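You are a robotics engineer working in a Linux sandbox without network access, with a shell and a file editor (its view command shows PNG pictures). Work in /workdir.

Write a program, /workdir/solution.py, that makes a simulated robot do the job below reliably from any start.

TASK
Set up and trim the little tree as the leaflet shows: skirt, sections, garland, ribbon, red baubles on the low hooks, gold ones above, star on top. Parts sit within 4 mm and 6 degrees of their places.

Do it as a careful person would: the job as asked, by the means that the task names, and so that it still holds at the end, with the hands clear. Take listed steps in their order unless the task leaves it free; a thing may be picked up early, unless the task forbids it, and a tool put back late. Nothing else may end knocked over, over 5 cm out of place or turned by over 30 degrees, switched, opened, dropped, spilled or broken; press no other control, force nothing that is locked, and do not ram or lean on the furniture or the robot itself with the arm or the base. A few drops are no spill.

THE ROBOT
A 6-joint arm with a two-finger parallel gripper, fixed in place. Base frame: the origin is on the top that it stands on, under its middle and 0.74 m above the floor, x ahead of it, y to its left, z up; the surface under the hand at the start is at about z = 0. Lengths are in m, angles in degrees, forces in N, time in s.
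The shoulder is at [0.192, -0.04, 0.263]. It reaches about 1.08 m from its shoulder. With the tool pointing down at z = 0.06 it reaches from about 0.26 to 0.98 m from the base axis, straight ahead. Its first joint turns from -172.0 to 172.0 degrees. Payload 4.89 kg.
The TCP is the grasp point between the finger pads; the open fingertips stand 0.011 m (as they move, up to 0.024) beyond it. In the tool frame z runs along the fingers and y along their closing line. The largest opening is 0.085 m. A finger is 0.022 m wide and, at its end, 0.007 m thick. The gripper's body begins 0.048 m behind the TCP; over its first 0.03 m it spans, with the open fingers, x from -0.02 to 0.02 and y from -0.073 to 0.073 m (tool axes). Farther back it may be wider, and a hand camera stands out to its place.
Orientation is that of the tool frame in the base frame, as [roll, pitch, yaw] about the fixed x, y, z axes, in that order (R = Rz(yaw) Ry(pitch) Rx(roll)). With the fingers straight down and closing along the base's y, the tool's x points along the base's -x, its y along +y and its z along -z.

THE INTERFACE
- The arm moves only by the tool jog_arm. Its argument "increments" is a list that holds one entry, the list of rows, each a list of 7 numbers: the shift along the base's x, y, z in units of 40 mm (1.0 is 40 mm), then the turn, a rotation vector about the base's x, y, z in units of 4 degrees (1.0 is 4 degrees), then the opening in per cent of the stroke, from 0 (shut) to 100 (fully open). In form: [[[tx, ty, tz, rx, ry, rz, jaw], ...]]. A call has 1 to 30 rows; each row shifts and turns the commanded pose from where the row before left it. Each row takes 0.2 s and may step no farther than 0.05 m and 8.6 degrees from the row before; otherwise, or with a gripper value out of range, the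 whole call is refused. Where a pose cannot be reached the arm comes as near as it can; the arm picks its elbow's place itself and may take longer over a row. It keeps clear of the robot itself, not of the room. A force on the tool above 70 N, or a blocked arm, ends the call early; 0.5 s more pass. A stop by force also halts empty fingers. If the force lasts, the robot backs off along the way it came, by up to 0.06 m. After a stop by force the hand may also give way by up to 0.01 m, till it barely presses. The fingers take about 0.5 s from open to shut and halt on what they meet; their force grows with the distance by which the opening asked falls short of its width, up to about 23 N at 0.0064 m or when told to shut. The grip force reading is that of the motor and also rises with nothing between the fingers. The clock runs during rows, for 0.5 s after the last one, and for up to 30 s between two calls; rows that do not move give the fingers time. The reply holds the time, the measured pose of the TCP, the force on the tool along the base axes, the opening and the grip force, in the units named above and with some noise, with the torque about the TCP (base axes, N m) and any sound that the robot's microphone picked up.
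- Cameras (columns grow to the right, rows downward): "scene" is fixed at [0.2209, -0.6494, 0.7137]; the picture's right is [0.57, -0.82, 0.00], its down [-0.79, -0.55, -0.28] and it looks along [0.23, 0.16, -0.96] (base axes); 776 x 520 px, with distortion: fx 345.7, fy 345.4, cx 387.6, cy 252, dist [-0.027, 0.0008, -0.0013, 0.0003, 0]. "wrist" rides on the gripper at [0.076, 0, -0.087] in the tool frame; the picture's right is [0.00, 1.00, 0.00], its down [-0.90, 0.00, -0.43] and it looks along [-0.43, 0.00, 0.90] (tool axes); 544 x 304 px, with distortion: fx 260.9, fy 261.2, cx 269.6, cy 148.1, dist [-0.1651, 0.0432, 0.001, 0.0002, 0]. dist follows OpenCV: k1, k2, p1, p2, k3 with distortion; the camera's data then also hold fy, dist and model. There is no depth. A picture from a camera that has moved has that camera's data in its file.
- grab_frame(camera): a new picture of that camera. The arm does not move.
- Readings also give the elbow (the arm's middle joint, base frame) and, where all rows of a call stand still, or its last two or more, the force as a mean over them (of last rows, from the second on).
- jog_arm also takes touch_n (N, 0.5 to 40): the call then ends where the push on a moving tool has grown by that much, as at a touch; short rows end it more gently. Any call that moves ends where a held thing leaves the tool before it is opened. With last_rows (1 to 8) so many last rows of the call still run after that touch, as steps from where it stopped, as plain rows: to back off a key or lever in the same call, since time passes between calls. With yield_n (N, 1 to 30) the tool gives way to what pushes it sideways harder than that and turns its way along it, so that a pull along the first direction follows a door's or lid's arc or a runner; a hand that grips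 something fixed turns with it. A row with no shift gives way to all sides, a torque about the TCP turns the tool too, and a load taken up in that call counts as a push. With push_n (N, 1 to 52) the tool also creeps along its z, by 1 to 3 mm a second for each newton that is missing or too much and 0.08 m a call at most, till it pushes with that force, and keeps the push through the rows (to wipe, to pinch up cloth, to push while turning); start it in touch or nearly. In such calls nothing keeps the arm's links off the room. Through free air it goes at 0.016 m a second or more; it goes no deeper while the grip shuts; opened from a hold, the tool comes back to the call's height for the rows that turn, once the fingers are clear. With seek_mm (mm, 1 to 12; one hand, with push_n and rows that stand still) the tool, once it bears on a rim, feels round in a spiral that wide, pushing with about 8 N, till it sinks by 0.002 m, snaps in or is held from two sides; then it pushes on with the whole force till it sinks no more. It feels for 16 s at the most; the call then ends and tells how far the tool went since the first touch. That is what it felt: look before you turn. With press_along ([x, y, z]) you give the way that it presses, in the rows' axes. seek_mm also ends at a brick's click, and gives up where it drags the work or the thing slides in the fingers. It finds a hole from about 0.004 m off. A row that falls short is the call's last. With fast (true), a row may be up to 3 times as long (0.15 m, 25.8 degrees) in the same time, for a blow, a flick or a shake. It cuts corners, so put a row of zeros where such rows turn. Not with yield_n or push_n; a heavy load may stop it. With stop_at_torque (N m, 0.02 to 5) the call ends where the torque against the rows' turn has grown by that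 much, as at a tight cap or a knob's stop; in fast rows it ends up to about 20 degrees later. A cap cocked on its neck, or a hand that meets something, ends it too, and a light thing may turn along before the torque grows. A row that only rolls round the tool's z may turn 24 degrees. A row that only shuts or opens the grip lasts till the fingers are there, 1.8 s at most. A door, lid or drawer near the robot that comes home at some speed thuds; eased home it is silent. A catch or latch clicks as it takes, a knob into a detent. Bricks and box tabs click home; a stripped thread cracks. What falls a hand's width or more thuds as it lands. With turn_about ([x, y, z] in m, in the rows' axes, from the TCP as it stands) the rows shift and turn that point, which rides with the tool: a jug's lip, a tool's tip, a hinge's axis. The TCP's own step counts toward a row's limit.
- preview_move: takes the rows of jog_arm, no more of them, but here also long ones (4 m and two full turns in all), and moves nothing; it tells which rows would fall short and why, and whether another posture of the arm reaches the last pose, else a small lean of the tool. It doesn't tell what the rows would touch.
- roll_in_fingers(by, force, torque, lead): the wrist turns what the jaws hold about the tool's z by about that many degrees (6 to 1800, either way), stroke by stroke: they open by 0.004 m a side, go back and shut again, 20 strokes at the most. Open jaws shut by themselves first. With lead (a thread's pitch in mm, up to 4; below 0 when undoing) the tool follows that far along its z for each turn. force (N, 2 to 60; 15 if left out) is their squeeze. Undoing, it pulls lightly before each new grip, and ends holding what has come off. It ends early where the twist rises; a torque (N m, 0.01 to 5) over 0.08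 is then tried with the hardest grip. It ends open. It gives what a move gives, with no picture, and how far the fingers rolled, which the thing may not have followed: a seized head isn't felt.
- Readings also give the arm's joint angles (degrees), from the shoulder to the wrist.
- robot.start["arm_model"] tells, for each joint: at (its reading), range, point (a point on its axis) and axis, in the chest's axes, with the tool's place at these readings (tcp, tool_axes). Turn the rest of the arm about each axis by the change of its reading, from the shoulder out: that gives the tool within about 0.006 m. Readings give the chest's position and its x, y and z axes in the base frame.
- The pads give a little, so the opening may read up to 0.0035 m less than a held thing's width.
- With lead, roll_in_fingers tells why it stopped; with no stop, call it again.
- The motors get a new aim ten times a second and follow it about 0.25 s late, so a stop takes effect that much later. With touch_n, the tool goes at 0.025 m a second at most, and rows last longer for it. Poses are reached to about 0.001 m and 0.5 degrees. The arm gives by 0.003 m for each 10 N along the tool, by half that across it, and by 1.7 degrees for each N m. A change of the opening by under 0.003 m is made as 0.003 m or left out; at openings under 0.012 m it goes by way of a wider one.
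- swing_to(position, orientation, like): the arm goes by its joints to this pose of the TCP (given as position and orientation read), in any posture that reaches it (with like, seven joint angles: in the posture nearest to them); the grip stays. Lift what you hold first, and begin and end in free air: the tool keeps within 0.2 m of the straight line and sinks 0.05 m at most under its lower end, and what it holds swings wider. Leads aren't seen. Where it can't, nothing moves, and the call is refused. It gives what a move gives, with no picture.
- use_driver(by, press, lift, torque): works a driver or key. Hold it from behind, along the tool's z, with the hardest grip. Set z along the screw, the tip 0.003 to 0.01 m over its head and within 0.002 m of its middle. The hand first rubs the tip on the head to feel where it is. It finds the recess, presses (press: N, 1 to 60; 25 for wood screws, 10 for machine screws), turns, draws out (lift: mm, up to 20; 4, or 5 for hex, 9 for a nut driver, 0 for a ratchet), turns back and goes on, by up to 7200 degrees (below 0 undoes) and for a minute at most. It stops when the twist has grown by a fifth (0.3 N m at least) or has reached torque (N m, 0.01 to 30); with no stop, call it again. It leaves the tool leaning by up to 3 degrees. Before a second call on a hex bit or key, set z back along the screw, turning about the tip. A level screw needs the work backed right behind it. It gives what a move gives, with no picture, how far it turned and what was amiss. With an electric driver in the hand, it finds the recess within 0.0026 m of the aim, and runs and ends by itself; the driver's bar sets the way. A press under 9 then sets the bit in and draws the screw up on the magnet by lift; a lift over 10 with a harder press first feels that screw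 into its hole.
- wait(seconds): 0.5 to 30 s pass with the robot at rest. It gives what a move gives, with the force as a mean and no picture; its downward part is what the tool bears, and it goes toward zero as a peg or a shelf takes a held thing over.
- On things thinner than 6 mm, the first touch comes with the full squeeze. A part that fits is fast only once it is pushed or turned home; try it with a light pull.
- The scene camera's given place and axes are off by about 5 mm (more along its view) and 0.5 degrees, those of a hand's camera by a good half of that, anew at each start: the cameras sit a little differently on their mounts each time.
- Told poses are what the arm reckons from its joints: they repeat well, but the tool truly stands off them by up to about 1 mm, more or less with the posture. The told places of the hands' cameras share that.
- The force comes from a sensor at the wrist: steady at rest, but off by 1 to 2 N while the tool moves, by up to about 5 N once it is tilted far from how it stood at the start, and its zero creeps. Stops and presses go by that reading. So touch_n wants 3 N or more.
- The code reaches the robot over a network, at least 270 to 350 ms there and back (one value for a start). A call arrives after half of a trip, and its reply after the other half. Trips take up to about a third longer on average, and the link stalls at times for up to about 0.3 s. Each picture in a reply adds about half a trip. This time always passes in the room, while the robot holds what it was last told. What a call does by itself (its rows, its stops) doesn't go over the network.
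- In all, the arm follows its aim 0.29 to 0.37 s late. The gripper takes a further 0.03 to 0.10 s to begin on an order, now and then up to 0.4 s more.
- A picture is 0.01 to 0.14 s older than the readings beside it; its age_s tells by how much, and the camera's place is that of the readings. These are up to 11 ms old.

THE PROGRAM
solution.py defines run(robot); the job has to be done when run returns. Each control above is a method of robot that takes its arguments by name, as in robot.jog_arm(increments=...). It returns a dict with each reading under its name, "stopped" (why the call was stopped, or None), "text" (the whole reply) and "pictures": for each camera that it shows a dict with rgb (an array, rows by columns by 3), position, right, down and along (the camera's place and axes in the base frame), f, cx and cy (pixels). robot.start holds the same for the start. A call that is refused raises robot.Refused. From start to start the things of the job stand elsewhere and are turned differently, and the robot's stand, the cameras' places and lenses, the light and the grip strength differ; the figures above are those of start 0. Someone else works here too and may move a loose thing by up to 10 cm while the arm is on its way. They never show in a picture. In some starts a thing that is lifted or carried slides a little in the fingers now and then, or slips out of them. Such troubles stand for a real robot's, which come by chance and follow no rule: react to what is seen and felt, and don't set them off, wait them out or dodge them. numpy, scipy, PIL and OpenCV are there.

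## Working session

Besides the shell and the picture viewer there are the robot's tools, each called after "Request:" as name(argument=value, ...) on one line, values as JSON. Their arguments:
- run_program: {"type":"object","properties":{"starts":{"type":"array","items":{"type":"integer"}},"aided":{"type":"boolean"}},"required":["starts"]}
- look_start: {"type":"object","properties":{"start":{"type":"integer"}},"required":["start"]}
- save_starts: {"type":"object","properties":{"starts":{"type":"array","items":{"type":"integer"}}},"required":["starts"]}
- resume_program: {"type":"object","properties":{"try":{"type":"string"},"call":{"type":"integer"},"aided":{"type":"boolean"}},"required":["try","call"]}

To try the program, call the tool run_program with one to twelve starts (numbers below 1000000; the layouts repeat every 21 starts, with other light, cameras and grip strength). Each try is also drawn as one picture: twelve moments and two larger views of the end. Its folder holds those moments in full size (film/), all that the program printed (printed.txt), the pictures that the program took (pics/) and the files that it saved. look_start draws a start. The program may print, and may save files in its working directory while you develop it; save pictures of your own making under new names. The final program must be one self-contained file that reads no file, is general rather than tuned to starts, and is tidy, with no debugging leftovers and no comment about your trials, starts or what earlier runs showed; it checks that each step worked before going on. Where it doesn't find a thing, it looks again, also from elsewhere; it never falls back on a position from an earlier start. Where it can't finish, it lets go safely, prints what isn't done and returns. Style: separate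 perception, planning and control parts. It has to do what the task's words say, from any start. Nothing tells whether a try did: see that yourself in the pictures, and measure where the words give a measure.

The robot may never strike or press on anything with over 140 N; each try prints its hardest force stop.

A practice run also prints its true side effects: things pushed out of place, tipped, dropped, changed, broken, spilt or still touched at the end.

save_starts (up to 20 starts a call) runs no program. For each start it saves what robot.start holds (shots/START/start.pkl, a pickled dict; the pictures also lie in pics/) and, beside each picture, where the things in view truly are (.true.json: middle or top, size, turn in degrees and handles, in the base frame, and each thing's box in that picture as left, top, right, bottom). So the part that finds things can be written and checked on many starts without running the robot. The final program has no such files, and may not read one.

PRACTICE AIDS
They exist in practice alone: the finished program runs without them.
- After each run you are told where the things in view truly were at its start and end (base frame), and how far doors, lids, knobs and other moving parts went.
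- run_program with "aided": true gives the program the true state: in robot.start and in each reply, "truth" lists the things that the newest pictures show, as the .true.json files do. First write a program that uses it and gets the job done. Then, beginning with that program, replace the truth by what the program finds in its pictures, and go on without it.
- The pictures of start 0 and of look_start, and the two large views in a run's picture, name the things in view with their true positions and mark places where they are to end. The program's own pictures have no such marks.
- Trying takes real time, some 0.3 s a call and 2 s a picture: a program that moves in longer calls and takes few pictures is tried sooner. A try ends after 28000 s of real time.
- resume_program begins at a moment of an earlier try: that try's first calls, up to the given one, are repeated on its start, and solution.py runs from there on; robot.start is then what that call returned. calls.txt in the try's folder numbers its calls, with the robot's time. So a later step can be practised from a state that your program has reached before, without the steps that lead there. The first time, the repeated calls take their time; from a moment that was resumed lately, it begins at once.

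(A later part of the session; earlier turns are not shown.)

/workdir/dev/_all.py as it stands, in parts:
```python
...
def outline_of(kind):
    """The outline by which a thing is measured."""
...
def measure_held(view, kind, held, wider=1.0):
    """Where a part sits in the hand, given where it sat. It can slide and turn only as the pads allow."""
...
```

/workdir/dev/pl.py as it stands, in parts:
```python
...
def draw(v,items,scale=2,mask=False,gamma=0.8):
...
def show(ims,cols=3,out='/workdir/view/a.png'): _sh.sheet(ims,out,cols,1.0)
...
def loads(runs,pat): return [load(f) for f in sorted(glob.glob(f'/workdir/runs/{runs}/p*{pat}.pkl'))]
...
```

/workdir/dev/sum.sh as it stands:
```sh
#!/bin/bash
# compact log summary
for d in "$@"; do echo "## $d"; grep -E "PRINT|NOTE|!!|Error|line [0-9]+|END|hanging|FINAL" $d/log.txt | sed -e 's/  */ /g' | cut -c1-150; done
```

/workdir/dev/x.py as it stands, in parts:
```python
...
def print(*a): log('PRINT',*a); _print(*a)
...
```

```bash
cd /workdir; dev/sum.sh runs/038_start{56,55,61,43,40} | uniq -c; awk '/== star/{f=1} f' runs/038_start51/log.txt | grep -v "hung\|fix red\|fix gold\|check_baubles" | head -60 | cut -c1-190
```

```text
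      1 ## runs/038_start56
      1 NOTE slip at [ 0.3365 -0.8464 0.2009] from [ 0.3418 -0.9079 0. ]
      1 PRINT Trouble: the large section slipped out of the fingers.
      1 PRINT Trouble: there is no way to carry the red bauble 2.
      1 NOTE shift red bauble 1
      1  !! MOVED p075_red_bring_gauge large tree section [ 0. -1. 0. -15.] 0
      1  !! MOVED p075_red_bring_gauge small tree section [ 0. 0. 0. -14.] 0
      1  !! MOVED p075_red_bring_gauge middle tree section [ 0. 0. 0. -14.] 0
      1 NOTE shift gold bauble 1
      1 PRINT The tree is set up and trimmed.
      1 FINAL bauble tilts [1, 1, 1, 1, 0, 0, 0, 0]
      1 END t 1196.8 cpu 153
      1 ## runs/038_start55
      1 NOTE lean -3.3 err -2 -0 -1 y-1 tilt 0/1
      3 NOTE shift red bauble 1
      1  !! preview refused [ 0.12 -0.453 0.065]
      1 NOTE shift red bauble 1
      1 PRINT The tree is set up and trimmed.
      1 FINAL bauble tilts [1, 1, 1, 1, 1, 1, 1, 1]
      1 END t 1354.6 cpu 180
      1 ## runs/038_start61
      1 NOTE shift red bauble 1
      1 PRINT The tree is set up and trimmed.
      1 FINAL bauble tilts [1, 1, 1, 1, 1, 1, 1, 2]
      1 END t 1056.0 cpu 117
      1 ## runs/038_start43
      3  !! preview refused [ 0.211 -0.371 0.074]
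      1 PRINT Trouble: there is no way to carry the red bauble 2.
      1 PRINT The tree is set up and trimmed.
      1 FINAL bauble tilts [1, 0, 0, 1, 0, 1, 1, 1]
      1 END t 1031.2 cpu 103
      1 ## runs/038_start40
      1 NOTE push ribbon 4.0
      1 NOTE push ribbon 4.4
      1 NOTE push ribbon 2.6
      1 NOTE lean -4.1 err -0 -1 -1 y1 tilt 0/2
      1 NOTE shift red bauble 1
      1  !! preview refused [ 0.124 -0.415 0.044]
      1  !! preview refused [ 0.212 -0.569 0.138]
      1 PRINT The tree is set up and trimmed.
      1 FINAL bauble tilts [1, 2, 0, 1, 0, 1, 1, 1]
      1 END t 1133.1 cpu 119
== star t 892.2 cpu 97
  # p098_star_fit_align_hooks t 935.6 hand [ 0.303 -0.535  0.396] [105. -20.   0.]
     fix large OK 0.53/48 [ 0.2914 -0.4906  0.0699] yaw 20.2 tilt 0.0 err -1 0 -1 y0 tilt 0/0 
     fix middle OK 0.38/48 [ 0.2918 -0.4916  0.1442] yaw 110.2 tilt 0.0 err -0 0 -0 y0 tilt 0/0 
  # p099_star_locate_sight t 940.6 hand [ 0.189 -0.313  0.152] [105. -20.   0.]
     fix tray OK 0.69/146 [ 0.1778 -0.2703 -0.    ] yaw 96.1 tilt 0.0  
   grip star [ 90. -68.  -0.] world [-174.  -68.   -0.]
  # p100_star_take_close_on t 946.9 hand [ 0.228 -0.169  0.047] [-174.  -68.    1.]
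     fix star OK 0.52/57 [ 0.1675 -0.1738  0.01  ] yaw 95.8 tilt 0.0 err 1 1 -0 y-0 tilt 0/0 
     jog {'touch_n': 5} t 950.0 [0.2055, -0.1703, 0.0373] left [ 0.   0.4 -0.1] F [-1.3, 0.6, -1.7] gap 0.026 None
     jog {'touch_n': 5} t 953.8 [0.1868, -0.1717, 0.0301] left [ 0.3 -0.1 -0.4] F [-1.0, 0.8, -1.7] gap 0.026 None
     shut to 0.018
  # p101_star_take_gauge t 958.1 hand [ 0.187 -0.172  0.06 ] [-174.  -68.   -0.]
     fix star OK 0.40/36 [ 0.1669 -0.1734  0.0398] yaw 95.8 tilt 0.9 err -0 0 -0 y5 tilt 1/0 change [ 0.2  0.  -0.8] [-0.1  1.  -0. ]
  # p102_star_bring_gauge t 971.9 hand [ 0.274 -0.498  0.348] [ 22. -68.  -2.]
     fix star OK 0.16/36 [ 0.2902 -0.4921  0.3276] yaw -69.9 tilt 2.8 err -9 -5 3 y8 tilt 3/19 change [-0.1 -2.5 -0.3] [-2.7  0.2 -0.1]
     jog {'touch_n': 12} t 980.2 [0.2746, -0.4968, 0.3296] left [ -0.    0.  -27.6] F [1.9, -0.9, 1.6] gap 0.0175 stopped in row 11: the force on the tool changed by as much as was ask
     jog {'touch_n': 12} t 987.6 [0.2782, -0.4967, 0.3283] left [  0.4  -0.1 -26.3] F [2.2, -1.1, 0.3] gap 0.0175 stopped in row 12: the force on the tool changed by as much as was ask
     jog {'touch_n': 12} t 994.9 [0.2764, -0.4943, 0.3287] left [  0.2   1.  -26.7] F [2.0, -1.0, 2.1] gap 0.0175 stopped in row 12: the force on the tool changed by as much as was ask
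     jog {'touch_n': 12} t 1002.2 [0.273, -0.4938, 0.3291] left [ -0.4   0.5 -27.1] F [1.9, -1.2, 1.8] gap 0.0175 stopped in row 12: the force on the tool changed by as much as was ask
     jog {'touch_n': 12} t 1009.5 [0.2708, -0.4971, 0.3291] left [ -0.2   0.3 -27.1] F [1.9, -1.3, 1.7] gap 0.0175 stopped in row 11: the force on the tool changed by as much as was ask
     jog {'touch_n': 12} t 1016.8 [0.2729, -0.5006, 0.3289] left [ -0.3   0.4 -26.9] F [1.6, -1.2, 1.9] gap 0.0175 stopped in row 12: the force on the tool changed by as much as was ask
     jog {'touch_n': 12} t 1024.2 [0.2761, -0.501, 0.3284] left [  0.5   0.8 -26.4] F [1.7, -1.4, 1.7] gap 0.0175 stopped in row 11: the force on the tool changed by as much as was ask
PRINT Trouble: the star does not slide home.
     jog {'touch_n': 10} t 1029.6 [0.2765, -0.5005, 0.38] left [ 0.2 -0.2 -0.1] F [1.5, -1.3, 0.0] gap 0.0175 None
     jog {'touch_n': 5} t 1043.7 [0.1864, -0.1727, 0.0372] left [ -0.7  -0.1 -37.2] F [-1.2, 0.5, -1.4] gap 0.0175 stopped in row 18: the force on the tool changed by as much as was ask
  # p103_star_build_check_tree t 1058.7 hand [ 0.247 -0.49   0.392] [ -0. -20.  -0.]
   !! MOVED p103_star_build_check_tree small tree section [-63. -83. -64.  20.] 62
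   !! MOVED p103_star_build_check_tree middle tree section [-5. -3.  0. -2.] 5
   !! MOVED p103_star_build_check_tree wired ribbon hoop [-23. -26.  -1.  -6.] 22
  # p104_star_build_check_tree t 1066.3 hand [ 0.337 -0.491  0.392] [180. -20.  -0.]
     fix large OK 0.40/73 [ 0.2921 -0.4901  0.0699] yaw 19.8 tilt 0.0 err 1 2 -1 y-0 tilt 0/2 
== star t 1066.3 cpu 102
PRINT Trouble: the gold bauble 1 is not in its place.
     jog {'touch_n': 10} t 1109.0 [0.4147, -0.4627, 0.2451] left [0.7 0.6 0.4] F [-1.5, -0.3, -1.8] gap 0.0281 None
  # p112_star_build_check_tree t 1112.7 hand [ 0.247 -0.491  0.392] [  0. -20.   0.]
  # p113_star_build_check_tree t 1120.3 hand [ 0.337 -0.492  0.393] [-180.  -20.   -0.]
     fix large OK 0.38/77 [ 0.2889 -0.4947  0.0699] yaw 108.1 tilt 0.0 err -2 -3 -1 y-2 tilt 0/2 
  # p114_star_build_check_tree t 1129.2 hand [ 0.244 -0.494  0.393] [ -0. -20.   1.]
  # p115_star_build_check_tree t 1137.0 hand [ 0.334 -0.494  0.392] [-180.  -20.   -0.]
     fix large OK 0.38/72 [ 0.2888 -0.4941  0.0699] yaw 108.1 tilt 0.0 err -2 -2 -1 y-2 tilt 0/2 
== gold t 1137.0 cpu 107
  # p116_gold_locate_sight t 1142.8 hand [ 0.467 -0.458  0.145] [180. -60.  -0.]
  # p117_gold_locate_sight t 1152.3 hand [ 0.403 -0.376  0.145] [-105.  -60.    0.]
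  # p118_gold_locate_sight t 1166.5 hand [ 0.417 -0.494  0.191] [-45.  40.   0.]
     fix ball !!NO 0.53/112 [ 0.3796 -0.4634  0.1051] yaw -0.0 tilt 0.0 err -0 -0 -1 tilt 0/1 
  # p119_gold_locate_search t 1170.9 hand [ 0.48  -0.558  0.348] [-45.  20.  -0.]
  # p120_gold_locate_search t 1175.3 hand [ 0.516 -0.422  0.347] [15. 20.  0.]
     fix ball OK 0.61/80 [ 0.3778 -0.4638  0.1   ] yaw 0.0 tilt 0.0 err -2 -1 -6 tilt 0/1 
  # p121_gold_locate_sight t 1180.0 hand [ 0.408 -0.482  0.2  ] [-30.  30.   0.]
  # p122_gold_locate_sight t 1185.8 hand [ 0.388 -0.43   0.2  ] [75. 30. -0.]
  # p123_gold_locate_sight t 1190.3 hand [ 0.427 -0.451  0.243] [15. 20.  0.]
     fix ball !!NO 0.53/109 [ 0.3804 -0.4644  0.1053] yaw -0.0 tilt 0.0 err 0 -1 -1 tilt 0/1 
  # p124_gold_locate_search t 1194.6 hand [ 0.514 -0.427  0.352] [15. 20.  0.]
  # p125_gold_locate_search t 1199.1 hand [ 0.477 -0.563  0.352] [-45.  20.  -0.]
     fix ball !!NO 0.54/80 [ 0.3816 -0.4612  0.1046] yaw -0.0 tilt 0.0 err 2 2 -1 tilt 0/1 
  # p126_gold_locate_search t 1203.2 hand [ 0.477 -0.545  0.158] [-25.  30.  -0.]
  # p127_gold_locate_search t 1207.3 hand [ 0.476 -0.444  0.157] [25. 30. -0.]
     fix ball OK 0.64/19 [ 0.1861 -0.5383  0.0413] yaw -0.0 tilt 0.0 err 7 -6 22 tilt 0/1 
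  # p128_gold_locate_sight t 1220.0 hand [ 0.17  -0.585  0.134] [-110.   40.    0.]
```

```bash
cd /workdir; cat dev/pl.py | head -70; sed -n 1,400p src/24_find.py
```

```text
exec(open('/workdir/dev/lib.py').read())
import sys,time
sys.path.insert(0,'/workdir/dev')
import sheet as _sh
RUNS=['011_start1','013_start0','013_start4','013_start13','013_start14']
def files(run,pat): return sorted(glob.glob(f'/workdir/runs/{run}/p*{pat}*.pkl'))
def mkview(f,cam):
    d=pickle.load(open(f,'rb'))
    hand=Frame(np.array(d['tcp']),Rotation.from_euler('xyz',d['ori'],degrees=True).as_matrix())
    v=View(d,hand,d['gap'],cam); v.name=f.split('/')[-1][:-4]; v.gap=d['gap']
    v.parts={n:Part(n,k,None if p is None else Frame(p,R),fitted=ft) for n,(k,p,R,ft) in d.get('parts',{}).items()}
    v.held=None if d.get('held') is None else Frame(*d['held'])
    v.truth=d.get('truth') or []
    return v
def draw(v,items,scale=2,mask=False,gamma=0.8):
    im=(255*(v.data['rgb'][:,:,::-1]/255.)**gamma).astype(np.uint8)
    if mask: im[np.isnan(v.cues[0])]=im[np.isnan(v.cues[0])]//2+np.array([100,0,100],np.uint8)
    im=cv2.resize(im,None,fx=scale,fy=scale,interpolation=cv2.INTER_CUBIC)
    for o,f in items:
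        g=v.eye.inverse()@f; _,px,_=v.contour(o,g.p,g.R)
        for u in px:
            if np.all(np.abs(u)<2000): cv2.circle(im,tuple(int(round(c*16)) for c in (u+0.5)*scale-0.5),14,(255,255,0),-1,cv2.LINE_AA,4)
    cv2.putText(im,v.name,(4,14),0,0.5,(255,0,255),1)
    return im
def show(ims,cols=3,out='/workdir/view/a.png'): _sh.sheet(ims,out,cols,1.0)
MOUNTS=pickle.load(open('/workdir/dev/mounts.pkl','rb'))
_cams={}
def camera(run):
    if run not in _cams:
        c=_cams[run]=Camera(nudge(MOUNTS[run][0])); mkview(files(run,'002')[0],c)
    return _cams[run]
def views(run,*pats): return [mkview(f,camera(run)) for p in pats for f in files(run,p)]
def rectify(v,frame,ex,ey,o,xr,yr,res=0.0004,gamma=0.7,grid=0.02,zf=None):
    xs=np.arange(xr[0],xr[1],res); ys=np.arange(yr[1],yr[0],-res)
    X=np.asarray(o)+xs[None,:,None]*np.asarray(ex)+ys[:,None,None]*np.asarray(ey)
    if zf: X[...,2]=zf(np.hypot(X[...,0],X[...,1]))
    uv=v.pixels((v.eye.inverse()@frame)(X)).astype(np.float32)
    im=cv2.remap(v.data['rgb'][:,:,::-1].copy(),uv[...,0],uv[...,1],cv2.INTER_CUBIC)
    im=(255*(im/255.)**gamma).astype(np.uint8); ov=im.copy()
    for x in np.arange(np.ceil(xr[0]/grid)*grid,xr[1],grid):
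        c=int(round((x-xr[0])/res)); cv2.line(ov,(c,0),(c,im.shape[0]),(255,255,0),1)
        for i in (im,ov): cv2.putText(i,f'{x*1000:.0f}',(c+2,12),0,0.35,(255,0,0),1)
    for y in np.arange(np.ceil(yr[0]/grid)*grid,yr[1],grid):
        r=int(round((yr[1]-y)/res)); cv2.line(ov,(0,r),(im.shape[1],r),(255,255,0),1)
        for i in (im,ov): cv2.putText(i,f'{y*1000:.0f}',(2,r-2),0,0.35,(0,0,255),1)
    return cv2.addWeighted(im,0.75,ov,0.25,0)
def load(f):
    d=pickle.load(open(f,'rb')); v=mkview(f,Camera(Frame(*d['mount']),d['white'])); v.carried=d['carried']; v.tray=d['tray'] and Frame(*d['tray']); v.run=f.split('/')[-2]; return v
def loads(runs,pat): return [load(f) for f in sorted(glob.glob(f'/workdir/runs/{runs}/p*{pat}.pkl'))]
ZC={'large':0.0465,'middle':0.0435,'small':0.0495,'garland':0.005,'red':0.028,'gold':0.028,'skirt':0.022,'ribbon':0.009,'star':0.039,'stand':0.047}
def true_of(v,kind,near=None):
    T=[t for t in v.truth if kind in t['name'].split()]
    if near is not None: T.sort(key=lambda t:np.linalg.norm(t['centre']-near))
    if not T: return None,None
    return upright(np.array(T[0]['centre'])-ZC[kind]*UP,T[0]['yaw']),T[0]


@dataclass(frozen=True)
class Fix:
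    """Where a thing was measured, and how well."""
    frame: Frame
    hits: float            # points of its outline found in their places
    sought: float          # points in view

    @property
    def share(self):
        return self.hits / max(self.sought, 1)


def best_of(fixes):
    return max(fixes, key=lambda fix: fix.hits / (fix.sought + 20), default=None)


def doubts(x, y, z, about_x, about_y, about_z):
    """How far a placement may be off: shifts in millimetres and turns in degrees."""
    return np.maximum([x / 1000, y / 1000, z / 1000, about_x, about_y, about_z], 1e-6)


def likeness(views, outline, p, R, slack):
    """For many placements, how like the outline the pictures are there (1 at most)."""
    total, seen = np.zeros(len(p)), np.zeros(len(p))
    for view in views:
        pixels = view.pixels(view.eye.inverse()(p))
        near = np.flatnonzero(np.all(np.abs(pixels / view.rgb.shape[1::-1] - 0.5) < 0.75, 1))
        for chunk in np.array_split(near, 1 + len(near) // 2000):
            score, count = view.scores(outline, p[chunk], R[chunk], slack)
            total[chunk] += score
            seen[chunk] += count
    return total / (seen + 0.25 * len(outline.points))


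def measure(views, outline, guess, doubt, pivot=None, draws=400):
    """Fits an outline near a guess that may be off by doubt, along and about the axes of the pivot."""
    pivot = pivot or guess
    local = pivot.inverse() @ guess
    trials = np.random.default_rng(0).normal(size=(draws, 6))
    turns = turn(trials[:, 3:] * doubt[3:])
    merit = likeness(views, outline, pivot(trials[:, :3] * doubt[:3] + turns @ local.p), pivot.R @ turns @ local.R, 0.001)
    merit -= 0.004 * np.sum(trials ** 2, 1)
    fixes = []
    for start in [np.zeros(6), *trials[np.argsort(-merit)[:3]] * doubt]:
        x, counts = adjust([(view, outline) for view in views],
                           lambda x: [view.eye.inverse() @ pivot @ nudge(x) @ local for view in views], doubt, 4, start)
        hits, sought = counts.sum(0)
        fixes.append((hits - 0.5 * np.sum((x / doubt) ** 2), Fix(pivot @ nudge(x) @ local, hits, sought)))
    return max(fixes, key=lambda item: item[0])[1]


def table_grid(centre, radius, step):
    """Points at the height of the centre."""
    axis = np.arange(-radius, radius + step / 2, step)
    offsets = np.stack(np.meshgrid(axis, axis, 0.0), -1).reshape(-1, 3)
    points = centre + offsets[np.linalg.norm(offsets, axis=1) <= radius]
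    return points[np.all((points[:, :2] > WORK_LOW) & (points[:, :2] < WORK_HIGH), 1)]


def placements(points, frames):
    """Each of the frames set at each of the points."""
    p, R = stacked(frames)
    return (points[None] + p[:, None]).reshape(-1, 3), np.repeat(R, len(points), 0)


def peaks(views, outline, p, R, slack, count):
    """Those of many placements, apart from each other, at which the pictures are most like an outline."""
    merit, found = likeness(views, outline, p, R, slack), []
    while len(found) < count and merit.max(initial=0) > 0.15:
        k = merit.argmax()
        found.append(Frame(p[k], R[k]))
        merit[(np.linalg.norm(p - p[k], axis=1) < 4 * slack) & (np.sum(R * R[k], (1, 2)) > 2.5)] = 0
    return found


def best_turn(views, outline, frame, angles, radius):
    """The turn about its own axis, and the shift across it, at which a thing looks most like the pictures."""
    p, R = placements(table_grid(np.zeros(3), radius, 0.0025), [turned(spin(angle)) for angle in angles])
    return (peaks(views, outline, frame(p), frame.R @ R, 0.001, 1) + [frame])[0]


def find_tray(views, outline, centre, radius):
    fixes, poses = [], [turned(spin(yaw)) for yaw in range(0, 180, 10)]
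    for frame in peaks(views, bulk_of("tray"), *placements(table_grid(centre, radius, 0.012), poses), 0.012, 3):
        frame = measure(views, bulk_of("tray"), frame, doubts(4, 4, 0, 0, 0, 5), draws=100).frame
        fixes.append(measure(views, outline, best_turn(views, outline, frame, (0, 180), 0.005), doubts(2, 2, 0, 0, 0, 2), draws=100))
    return best_of(fixes)


def close_in(views, kind, frame, loose):
    """Measures a round part that has been roughly found. If loose, its height and tilt are in doubt too."""
    outline, period = outline_of(kind), KINDS[kind].period
    frame = measure(views, bulk_of(kind), frame, doubts(4, 4, 5 * loose, 5 * loose, 5 * loose, 0), draws=100 + 300 * loose).frame
    if period:
        frame = best_turn(views, outline, frame, np.arange(0, period, 1.5), 0.0125)
    return measure(views, outline, frame, doubts(2, 2, 3 * loose, 3 * loose, 3 * loose, 2 * bool(period)), draws=100 + 300 * loose)


def find_level(views, kind, points):
    """The best match for a round part that stands level on one of these points."""
    frames = peaks(views, bulk_of(kind), *placements(points, [turned(np.eye(3))]), 0.006, 4)
    return best_of([close_in(views, kind, frame, False) for frame in frames])


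def find_propped(views, kind, points, relief):
    """The best match for a round part that lies on other things, tilted so that its middle is as low as it can be."""
    body, middle = part_spheres(kind), KINDS[kind].middle * UP
    tilts = turn([np.zeros(3)] + [tilt * heading(way) for tilt in (4, 9, 15, 22, 29, 36) for way in range(0, 360, 20)])
    heights = []
    for R in tilts:
        offsets = (body[:, :3] - middle) @ R.T
        heights.append((relief(points[:, None] + offsets) + body[:, 3] - offsets[:, 2]).max(1))
    R = tilts[np.argmin(heights, 0)]
    p = points + np.min(heights, 0)[:, None] * UP - R @ middle
    return best_of([close_in(views, kind, frame, True) for frame in peaks(views, bulk_of(kind), p, R, 0.007, 4)])


def coloured_points(views, cue, points, lowest, relief):
    """Those points above the given ones, from lowest to just over the relief, that show a colour wherever they are in view."""
    points = (points + np.arange(lowest, 0.26, 0.007)[:, None, None] * UP).reshape(-1, 3)
    points = points[points[:, 2] < relief(points) + lowest + 0.012]
    values = np.array([view.sample(cue, view.pixels(view.eye.inverse()(points))) for view in views])
    return points[np.any(values > 0.08, 0) & (np.sum(values < 0.03, 0) <= np.sum(values > 0.08, 0))]


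def find_star(views, points, relief):
    """The best match for the star, lying or standing."""
    outline, centre = outline_of("star"), STAR_CENTRE * UP
    frames, fixes = [], []
    for rest, turns, count in ((STAR_LYING, 360, 8), (upright(np.zeros(3)), 180, 3)):
        poses = [turned(spin(yaw)) @ rest.shifted(-rest(centre)) for yaw in range(0, turns, 12)]
        spots = coloured_points(views, GOLD, points, rest(centre)[2], relief)
        frames += peaks(views, bulk_of("star"), *placements(spots, poses), 0.003, count)
    for frame in frames:
        for doubt in (doubts(3, 3, 3, 10, 10, 6), doubts(1, 1, 1.5, 4, 4, 2)):
            fix = measure(views, outline, frame, doubt, Frame(frame(centre)))
            frame = fix.frame
        fixes.append(fix)
    return best_of(fixes)


def find_ball(views, kind, points, relief):
    """The best match for a bauble's ball, whichever way its loop points."""
    outline = ball_outline(kind)
    points = coloured_points(views, outline.cue[0], points, BALL_RADIUS, relief)
    frames = peaks(views, bulk_of(kind), *placements(points, [Frame(-BALL_RADIUS * UP)]), 0.004, 5)
    return best_of([measure(views, outline, frame, doubts(3, 3, 4, 0, 0, 0), draws=150) for frame in frames])


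def find_loop(views, centre):
    """How the bauble whose ball is at this point is turned."""
    axes = all_round(3000)
    axes = axes[centre[2] + 0.04 * axes[:, 2] > -0.003]
    across = unit(np.cross(axes, UP))
    R = np.concatenate([np.stack([across, np.cross(axes, across), axes], -1) @ spin(angle) for angle in range(0, 180, 12)])
    frames = peaks(views, loop_outline(), centre - BALL_RADIUS * R[:, :, 2], R, 0.001, 6)
    return best_of([measure(views, loop_outline(), f, doubts(0.5, 0.5, 0.5, 3, 3, 8), Frame(centre, f.R)) for f in frames])


def support(views, outline, frame):
    """How well the pictures bear out an outline in a given place."""
    _, counts = adjust([(view, outline) for view in views], lambda _: [view.eye.inverse() @ frame for view in views], np.ones(0), 1.5)
    return Fix(frame, *counts.sum(0))


def measure_held(view, kind, held, wider=1.0):
    """Where a part sits in the hand, given where it sat. It can slide and turn only as the pads allow."""
    part, closing = view.hand @ held, view.hand.R[:, 1]
    across = unit(np.cross(closing, part.R[:, 2]))
    pivot = Frame(view.hand([0, 0, fingertip(view.gap) - 0.005]), np.column_stack([across, closing, np.cross(across, closing)]))
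    if kind in BAUBLES:
        pivot, doubt = Frame(part(BALL_RADIUS * UP), pivot.R), doubts(1.4, 0.4, 1.4, 4, 4, 3)
    else:
        doubt = doubts(1.5, 0.7, 1.5, 2, 5, 2) if kind in RINGS else doubts(1.5, 0.5, 1.5, 0.7, 3, 0.7 if kind == "star" else 3)
    fix = measure([view], outline_of(kind), part, doubt * [wider, 1, wider, 1, wider, 1], pivot, int(400 * wider ** 2))
    return replace(fix, frame=view.hand.inverse() @ fix.frame)


def measure_hanging(view, kind, hung):
    """How a bauble hangs on its hook. It can lean to either side of the wire and hardly any other way."""
    return measure([view], outline_of(kind), hung, doubts(3, 1.2, 1, 1, 3, 3), hung.raised(BALL_RADIUS))


def measure_lean(view, kind, hung):
    """How far a hanging bauble leans to the side, seen from outside the tree; 0 if its loop cannot be made out."""
    outline = ball_outline(kind) if kind == "red" else ball(BALL_RADIUS * UP, BALL_RADIUS, 40, LIGHT)
    frame = measure([view], outline, hung, doubts(3, 2, 2, 0, 0, 0)).frame
    fix = measure([view], loop_outline(), frame, doubts(0, 1.5, 1.5, 2, 5, 4), frame.raised(BALL_RADIUS))
    return float(np.degrees(np.arcsin((hung.inverse() @ fix.frame).R[0, 2]))) * (fix.share > 0.15)


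def measure_section(views, kind, frame):
    """A section on the tree, where it is free to turn."""
    outline = outline_of(kind)
    guess = best_turn(views, outline, frame, np.arange(-45, 45, 0.75), 0.0)
    return max((measure(views, outline, start, doubts(1.5, 1.5, 0.7, 0, 0, 1.5)) for start in (frame, guess)), key=lambda fix: fix.hits)
```

```bash
cd /workdir; cat src/20_view.py src/22_outlines.py
```

```text
# ======================================================================================
# Perception
# ======================================================================================

DARK, LIGHT, RED, GOLD = range(4)        # the colour cues of a picture


@dataclass
class Camera:
    """What is known of the wrist camera beyond its data: how it sits on its mount, and its colour cast."""
    mount: Frame = Frame(np.zeros(3))
    white: np.ndarray = None


@dataclass(frozen=True)
class Outline:
    """Points of a thing, in its own frame, at which pictures show an edge or a wire."""
    points: np.ndarray
    tangents: np.ndarray
    inward: np.ndarray     # towards the coloured side; zero where that is on the tangent's left
    blunt: np.ndarray      # sine of half the angle between the faces that meet there
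    radius: np.ndarray     # of the rounded body about the point
    cue: np.ndarray
    wire: np.ndarray       # true where the body is seen as one thin line

    def __add__(self, other):
        return Outline(*map(np.concatenate, zip(vars(self).values(), vars(other).values())))

    def __getitem__(self, which):
        return Outline(*(column[which] for column in vars(self).values()))

    def moved(self, frame):
        return replace(self, points=frame(self.points), tangents=self.tangents @ frame.R.T, inward=self.inward @ frame.R.T)


def edge(points, tangents, cue, radius=0.0, inward=np.zeros(3), blunt=0.0, wire=False):
    points, tangents, inward = np.broadcast_arrays(np.asarray(points, float), unit(np.asarray(tangents, float)), inward)
    inward = unit(inward - np.sum(inward * tangents, 1, keepdims=True) * tangents) if inward.any() else inward
    return Outline(points, tangents, inward, *(np.full(len(points), v) for v in (blunt, radius, cue, wire)))


def line(a, b, count, cue, **options):
    return edge(np.linspace(a, b, 2 * count + 1)[1::2], np.subtract(b, a), cue, **options)


def circle(r, z, count, cue, inward=(0.0, 0.0), **options):
    """A level circle; inward is given as radius and height."""
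    around = np.linspace(0, 360, count, endpoint=False)
    return edge(r * heading(around) + z * UP, heading(around + 90), cue,
                inward=inward[0] * heading(around) + inward[1] * UP, **options)


def both_sides(outline):
    return outline + replace(outline, tangents=-outline.tangents)


def ball(centre, radius, count, cue):
    return edge([centre], all_round(count), cue, radius)


def around(outline, count):
    """An outline repeated evenly about the vertical."""
    return reduce(Outline.__add__, [outline.moved(turned(spin(360 * k / count))) for k in range(count)])


class View:
    """One picture of the wrist camera."""
    CONTRAST = 0.1         # of a cue across an edge that counts as seen

    def __init__(self, picture, hand, gap, camera):
        self.data, self.hand, self.gap, self.camera = picture, hand, gap, camera
        self.told = Frame(np.array(picture["position"], float),
                          np.column_stack([picture[axis] for axis in ("right", "down", "along")]))
        self.rgb = cv2.GaussianBlur(picture["rgb"].astype(np.float32), (0, 0), 0.6)
        if camera.white is None:
            camera.white = self.table_colour()
        r, g, b = np.moveaxis(self.rgb / camera.white.astype(np.float32), 2, 0)
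        light = 0.5 * np.log(r + 60)
        gold = 1.4 * (np.minimum(1.5 * g - 0.5 * r, 2.2 * r - 1.2 * g) - b - 3) / (g + b + 45)
        self.cues = np.stack([-light, light, (r - g) / (r + g + 30), np.maximum(gold, -0.05)])
        self.cues[:, self.finger_mask(gap)] = np.nan

    @property
    def eye(self):
        return self.told @ self.camera.mount

    def table_colour(self):
        """The hue of the pale, unclipped pixels, most of which show the table."""
        pixels = self.rgb.reshape(-1, 3)
        pale = pixels[(pixels.min(1) > 0.6 * pixels.max(1)) & (pixels.max(1) < 248) & (pixels.min(1) > 90)]
        return np.median(pale / pale.mean(1, keepdims=True), 0) if len(pale) > 500 else np.ones(3)

    def finger_mask(self, gap):
        mask = np.zeros(self.rgb.shape[:2], np.uint8)
        for corners in finger_blocks(gap):
            points = (self.eye.inverse() @ self.hand)(corners)
            cv2.fillConvexPoly(mask, cv2.convexHull(np.round(self.pixels(points)).astype(np.int32)), 1)
        return cv2.dilate(mask, np.ones((3, 3), np.uint8)) > 0

    def without(self, parts):
        """The same view with the balls of these baubles blanked out."""
        mask = np.zeros(self.rgb.shape[:2], np.uint8)
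        for part in parts:
            points = self.eye.inverse()(part.middle + (BALL_RADIUS + 0.002) * all_round(60))
            if points[:, 2].min() > 0.02:
                cv2.fillConvexPoly(mask, cv2.convexHull(np.round(self.pixels(points)).astype(np.int32)), 1)
        view = copy(self)
        view.cues = np.where(mask, np.nan, self.cues)
        return view

    def pixels(self, points):
        """Where points, given in the camera's frame, appear."""
        data = self.data
        k1, k2, p1, p2, k3 = data.get("dist", np.zeros(5))
        depth = np.maximum(points[..., 2], 1e-3)
        x, y = points[..., 0] / depth, points[..., 1] / depth
        r2 = np.minimum(x * x + y * y, 3.0)
        scale = 1 + r2 * (k1 + r2 * (k2 + r2 * k3))
        u = x * scale + 2 * p1 * x * y + p2 * (r2 + 2 * x * x)
        v = y * scale + 2 * p2 * x * y + p1 * (r2 + 2 * y * y)
        return np.stack([data["f"] * u + data["cx"], data.get("fy", data["f"]) * v + data["cy"]], -1)

    def rays(self, pixels):
        """The directions, in the base frame, in which these pixels look."""
        points = np.column_stack([np.zeros((len(pixels), 2)), np.ones(len(pixels))])
        for _ in range(20):
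            points[:, :2] += (pixels - self.pixels(points)) / self.data["f"]
        return unit(points) @ self.eye.R.T

    def sample(self, cue, pixels):
        """Cue values at these pixels; NaN outside the picture and on the fingers."""
        where = [np.broadcast_to(cue, pixels.shape[:-1]), pixels[..., 1], pixels[..., 0]]
        return ndimage.map_coordinates(self.cues, where, order=1, cval=np.nan)

    def contour(self, outline, p, R):
        """For placements in the camera's frame: the contour's points, their pixels, and the outward pixels per metre."""
        back = np.swapaxes(R, -1, -2)
        points = outline.points @ back + p[..., None, :]
        out = np.cross(outline.tangents @ back, points)
        out /= np.linalg.norm(out, axis=-1, keepdims=True) + 1e-12
        facing = np.sum(out * (outline.inward @ back), -1)
        out[facing > 0] *= -1
        points = points + out * np.where(outline.wire, 0, outline.radius)[:, None]
        pixels = self.pixels(points)
        outward = (self.pixels(points + 1e-4 * out) - pixels) / 1e-4 + 1e-9
        pixels[np.abs(facing) < outline.blunt] = -1e4
        return points, pixels, outward

    def contrast(self, outline, pixels, outward, span, shifts=np.zeros(1)):
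        """How well the picture shows each point, compared across span pixels, at these shifts outwards."""
        normals = unit(outward)[..., None, :]
        centres = pixels[..., None, :] + shifts[:, None] * normals
        half_width = (np.linalg.norm(outward, axis=-1) * outline.radius * outline.wire)[..., None]
        across = (half_width + np.asarray(span)[..., None])[..., None] * normals
        inner, outer = (self.sample(outline.cue[:, None], centres + side * across) for side in (-1, 1))
        if not outline.wire.any():
            return inner - outer
        ridge = self.sample(outline.cue[:, None], centres) - np.maximum(inner, outer)
        return np.where(outline.wire[:, None], ridge / np.clip(half_width / 2.5, 0.3, 1), inner - outer)

    def scores(self, outline, p, R, slack):
        """For many placements that may be off by slack: the summed likeness of the points in view, and their number."""
        eye = self.eye
        _, pixels, outward = self.contour(outline, (p - eye.p) @ eye.R, eye.R.T @ R)
        contrast = self.contrast(outline, pixels, outward, 1.5 + slack * np.linalg.norm(outward, axis=-1))[..., 0]
        return np.nansum(np.clip(contrast / (2 * self.CONTRAST), -0.5, 1), -1), np.isfinite(contrast).sum(-1)

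    def edges(self, outline, frame, reach):
        """Seeks each point's edge across the contour of a thing placed in the camera's frame, within reach pixels."""
        points, pixels, outward = self.contour(outline, frame.p, frame.R)
        shifts = np.arange(-1.5 * reach - 1, 1.5 * reach + 1.1, 0.5)
        contrast = self.contrast(outline, pixels, outward, 1.5, shifts)
        in_view = np.isfinite(contrast[:, np.abs(shifts) <= 1.5]).all(1)
        before, peak, after = contrast[:, :-2], contrast[:, 1:-1], contrast[:, 2:]
        merit = np.where((peak > before) & (peak >= after), peak, 0) * np.exp(-0.5 * (shifts[1:-1] / reach) ** 2)
        best = np.arange(len(points)), merit.argmax(1)
        found = in_view & (merit[best] > 0)
        before, peak, after = before[best][found], peak[best][found], after[best][found]
        shift = shifts[1:-1][best[1]][found] + 0.25 * (after - before) / (2 * peak - before - after)
        normals = unit(outward[found])
        return Edges(frame.inverse()(points[found]), pixels[found] + shift[:, None] * normals, normals,
                     np.tanh(np.maximum(peak / self.CONTRAST - 0.3, 0) / 1.5),
                     (np.eye(4)[outline.cue] * ~outline.wire[:, None])[found], int(in_view.sum()))


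@dataclass(frozen=True)
class Edges:
    points: np.ndarray     # in the thing's frame
    pixels: np.ndarray     # where their edges were found
    normals: np.ndarray
    weights: np.ndarray
    bleeds: np.ndarray     # marks the cue whose bleeding across edges shifts them
    sought: int


def adjust(sightings, placements, doubt, reach, start=0.0):
    """Fits outlines to pictures.

    sightings are pairs of view and outline; placements(x) gives the frame of each in its camera.
    doubt tells how far each unknown may be from zero. Returns the unknowns, and for each sighting
    how many points were found in their places and how many were in view.
    """
    n, bleeding = len(doubt), 0.5
    x = np.append(start / doubt, np.zeros(4))

    def misses(x):
        return np.concatenate([np.sum((view.pixels(frame(e.points)) - e.pixels) * e.normals, 1) + e.bleeds @ x[n:] * bleeding
                               for (view, _), frame, e in zip(sightings, placements(x[:n] * doubt), edges)])

    for reach in np.append(np.geomspace(max(reach, 1.5), 1.5, 4), 1.5):
        edges = [view.edges(outline, frame, reach) for (view, outline), frame in zip(sightings, placements(x[:n] * doubt))]
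        miss, strength = misses(x), np.concatenate([e.weights for e in edges])
        slope = np.column_stack([(misses(x + 0.01 * axis) - miss) / 0.01 for axis in np.eye(len(x))])
        step = np.zeros(len(x))
        for scale in np.geomspace(reach, reach / 3, 5):
            weight = 2 * strength / (1 + ((miss + slope @ step) / scale) ** 2) ** 2
            normal = slope.T @ (weight[:, None] * slope) + np.eye(len(x))
            step = -np.linalg.solve(normal, slope.T @ (weight * miss) + x)
        x = x + step
    hits = np.split(strength * (np.abs(miss + slope @ step) < 1.2), np.cumsum([len(e.weights) for e in edges])[:-1])
    counts = np.array([(hit.sum(), e.sought) for hit, e in zip(hits, edges)])
    return x[:n] * doubt, counts


def nudge(x):
    """A small displacement: three shifts and three turns."""
    return Frame(np.array(x[:3], float), turn(x[3:]))


def hook_outline(shape):
    notch = np.array([shape.hook, 0, HOOK_NOTCH_Z])
    ends = notch + [-0.012, 0, 0.0042], np.array([shape.hook + HOOK_TIP_OUT, 0, HOOK_TIP_Z])
    return line(ends[0], notch, 5, GOLD, radius=0.0013, wire=True) + line(notch, ends[1], 7, GOLD, radius=0.0013, wire=True)


def loop_outline():
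    loop = circle(LOOP_RADIUS, 0.0, 32, GOLD, radius=0.0008, wire=True).moved(Frame(LOOP_Z * UP, turn([90, 0, 0])))
    return loop[loop.points[:, 2] > 0.035]


def star_outline():
    """Five points with a ridge on either face, on a sleeve."""
    tip, corner, bulge = np.array([STAR_RADIUS, 0, 0]), 0.0143 * heading(36.0), 0.006 * UP
    point = line(tip, corner, 4, GOLD, inward=-tip, blunt=0.45) + line(tip, bulge, 4, GOLD, inward=-tip, blunt=0.85)
    point += point.moved(turned(turn([180, 0, 0])))
    upright_star = Frame(STAR_CENTRE * UP, turn([0, -90, 0]) @ turn([90, 0, 0]))
    sleeve = both_sides(line(0.002 * UP, 0.021 * UP, 5, GOLD, radius=0.009)) + circle(0.009, 0.0, 16, GOLD, (-1, 1), blunt=0.707)
    return around(point, 5).moved(upright_star) + sleeve


def tray_sides():
    """The tray's four sides, each with its upper and lower edge."""
    corners = TRAY_HALF * np.array([(1, 1, 1), (-1, 1, 1), (-1, -1, 1), (1, -1, 1), (1, 1, 1)])
    sides = [line(a + level * UP, b + level * UP, int(np.linalg.norm(b - a) / 0.014), GOLD,
                  inward=-unit((a + b) * [1, 1, 0]) - np.sign(level) * UP, blunt=0.707)
             for a, b in zip(corners, corners[1:]) for level in (-TRAY_HALF[2], TRAY_HALF[2])]
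    return reduce(Outline.__add__, sides)


@cache
def outline_of(kind):
    """The outline by which a thing is measured."""
    if kind == "stand":
        return circle(0.0518, 0.005, 60, DARK, (-1, 0))
    if kind == "skirt":
        return (circle(0.064, 0.0115, 60, DARK, (-1, -0.3), blunt=0.2) + circle(0.0852, 0.003, 40, RED, (-1, 0.4), blunt=0.2)
                + circle(0.0115, 0.044, 20, DARK, (-1, 0)))
    if kind == "garland":
        return both_sides(circle(0.064, 0.005, 47, RED, radius=0.0043))
    if kind == "ribbon":
        return (circle(0.0507, 0.0003, 50, GOLD, (-0.37, 0.93), radius=0.0009)
                + circle(0.0441, 0.0174, 50, GOLD, (0.37, -0.93), radius=0.0009))
    if kind == "small":
        tip = np.array([0.0537, 0, 0.0095])
        return around(edge([tip], heading(np.array([55.0, 90, 125])), DARK, 0.0061)
                      + both_sides(line(tip, tip - [0.002, 0, 0], 2, DARK, radius=0.0044)), 13)
    if kind in SECTIONS:
        return around(hook_outline(KINDS[kind]), 4)
    if kind in BAUBLES:
        return ball_outline(kind) + loop_outline()
    return star_outline()


def ball_outline(kind, count=40):
    return ball(BALL_RADIUS * UP, 0.97 * BALL_RADIUS, count, RED if kind == "red" else GOLD)


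def tray_outline(baubles):
    """The tray with these baubles in their pockets and the other pockets empty."""
    empty = circle(0.0096, 0.0096 - POCKETS[0][2], 16, DARK, (-1, 0))
    return reduce(Outline.__add__, [empty.moved(Frame(pocket)) for pocket in free_pockets(baubles)]
                  + [bulk_of(part.kind).moved(part.seat) for part in baubles], tray_sides())


@cache
def bulk_of(kind):
    """A rougher outline by which a thing is sought."""
    if kind in SECTIONS:
        return circle({"large": 0.098, "middle": 0.074, "small": 0.047}[kind], 0.012, 37, DARK, (-1, 0))
    if kind == "garland":
        return circle(0.064, 0.005, 31, RED, radius=0.005, wire=True)
    if kind == "ribbon":
        return circle(0.048, 0.009, 31, GOLD, radius=0.006, wire=True)
    if kind in BAUBLES:
        return ball_outline(kind, 16)
    return (tray_sides() if kind == "tray" else outline_of(kind))[::2]
```

```bash
cd /workdir; cat > /tmp/t.py <<'E'
exec(open('/workdir/dev/pl.py').read())
V=loads('038_start51','10[012]_*')
ims=[]
for v in V:
    it=[]
    if v.held is not None:
        for w in (1,3,6):
            f=measure_held(v,'star',v.held,w); print(v.name,w,f.hits,f.sought,(v.hand@f.frame).tilt,(v.hand@f.frame).p)
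        it=[(outline_of('star'),v.hand@f.frame)]
    ims.append(draw(v,it,1.5)); print([t for t in v.truth if 'star' in t['name']])
show(ims,2)
E
python3 /tmp/t.py; grep -n "jog_arm\|preview" runs/038_start51/calls.txt | sed -n 1,3p | cut -c1-200
```

```text
[{'name': 'star topper', 'centre': [0.167, -0.175, 0.049], 'size': [0.057, 0.018, 0.078], 'yaw': 96.0, 'tilt': 0, 'foot_top_z': [0.01, 0.088]}]
p101_star_take_gauge 1 14.519903182983398 36.0 0.8598106611997351 [ 0.1669 -0.1734  0.0398]
p101_star_take_gauge 3 14.36553955078125 37.0 1.0582240997716226 [ 0.1666 -0.1733  0.039 ]
p101_star_take_gauge 6 14.353954315185547 37.0 1.1714380863588345 [ 0.1664 -0.1733  0.0387]
[{'name': 'star topper', 'centre': [0.167, -0.173, 0.079], 'size': [0.057, 0.018, 0.078], 'yaw': 91.0, 'tilt': 0, 'foot_top_z': [0.04, 0.118]}]
p102_star_bring_gauge 1 5.5983147621154785 36.0 2.786973075815249 [ 0.2902 -0.4921  0.3276]
p102_star_bring_gauge 3 8.427384376525879 39.0 16.393189491435002 [ 0.288  -0.4929  0.3277]
p102_star_bring_gauge 6 10.567473411560059 39.0 25.307305008405436 [ 0.2873 -0.4928  0.3257]
[{'name': 'star topper', 'centre': [0.301, -0.487, 0.364], 'size': [0.057, 0.018, 0.078], 'yaw': -78.0, 'tilt': 19, 'foot_top_z': [0.322, 0.405]}]
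1:1 2.1 s jog_arm
2:2 2.5 s preview_move
3:3 7.4 s jog_arm
```

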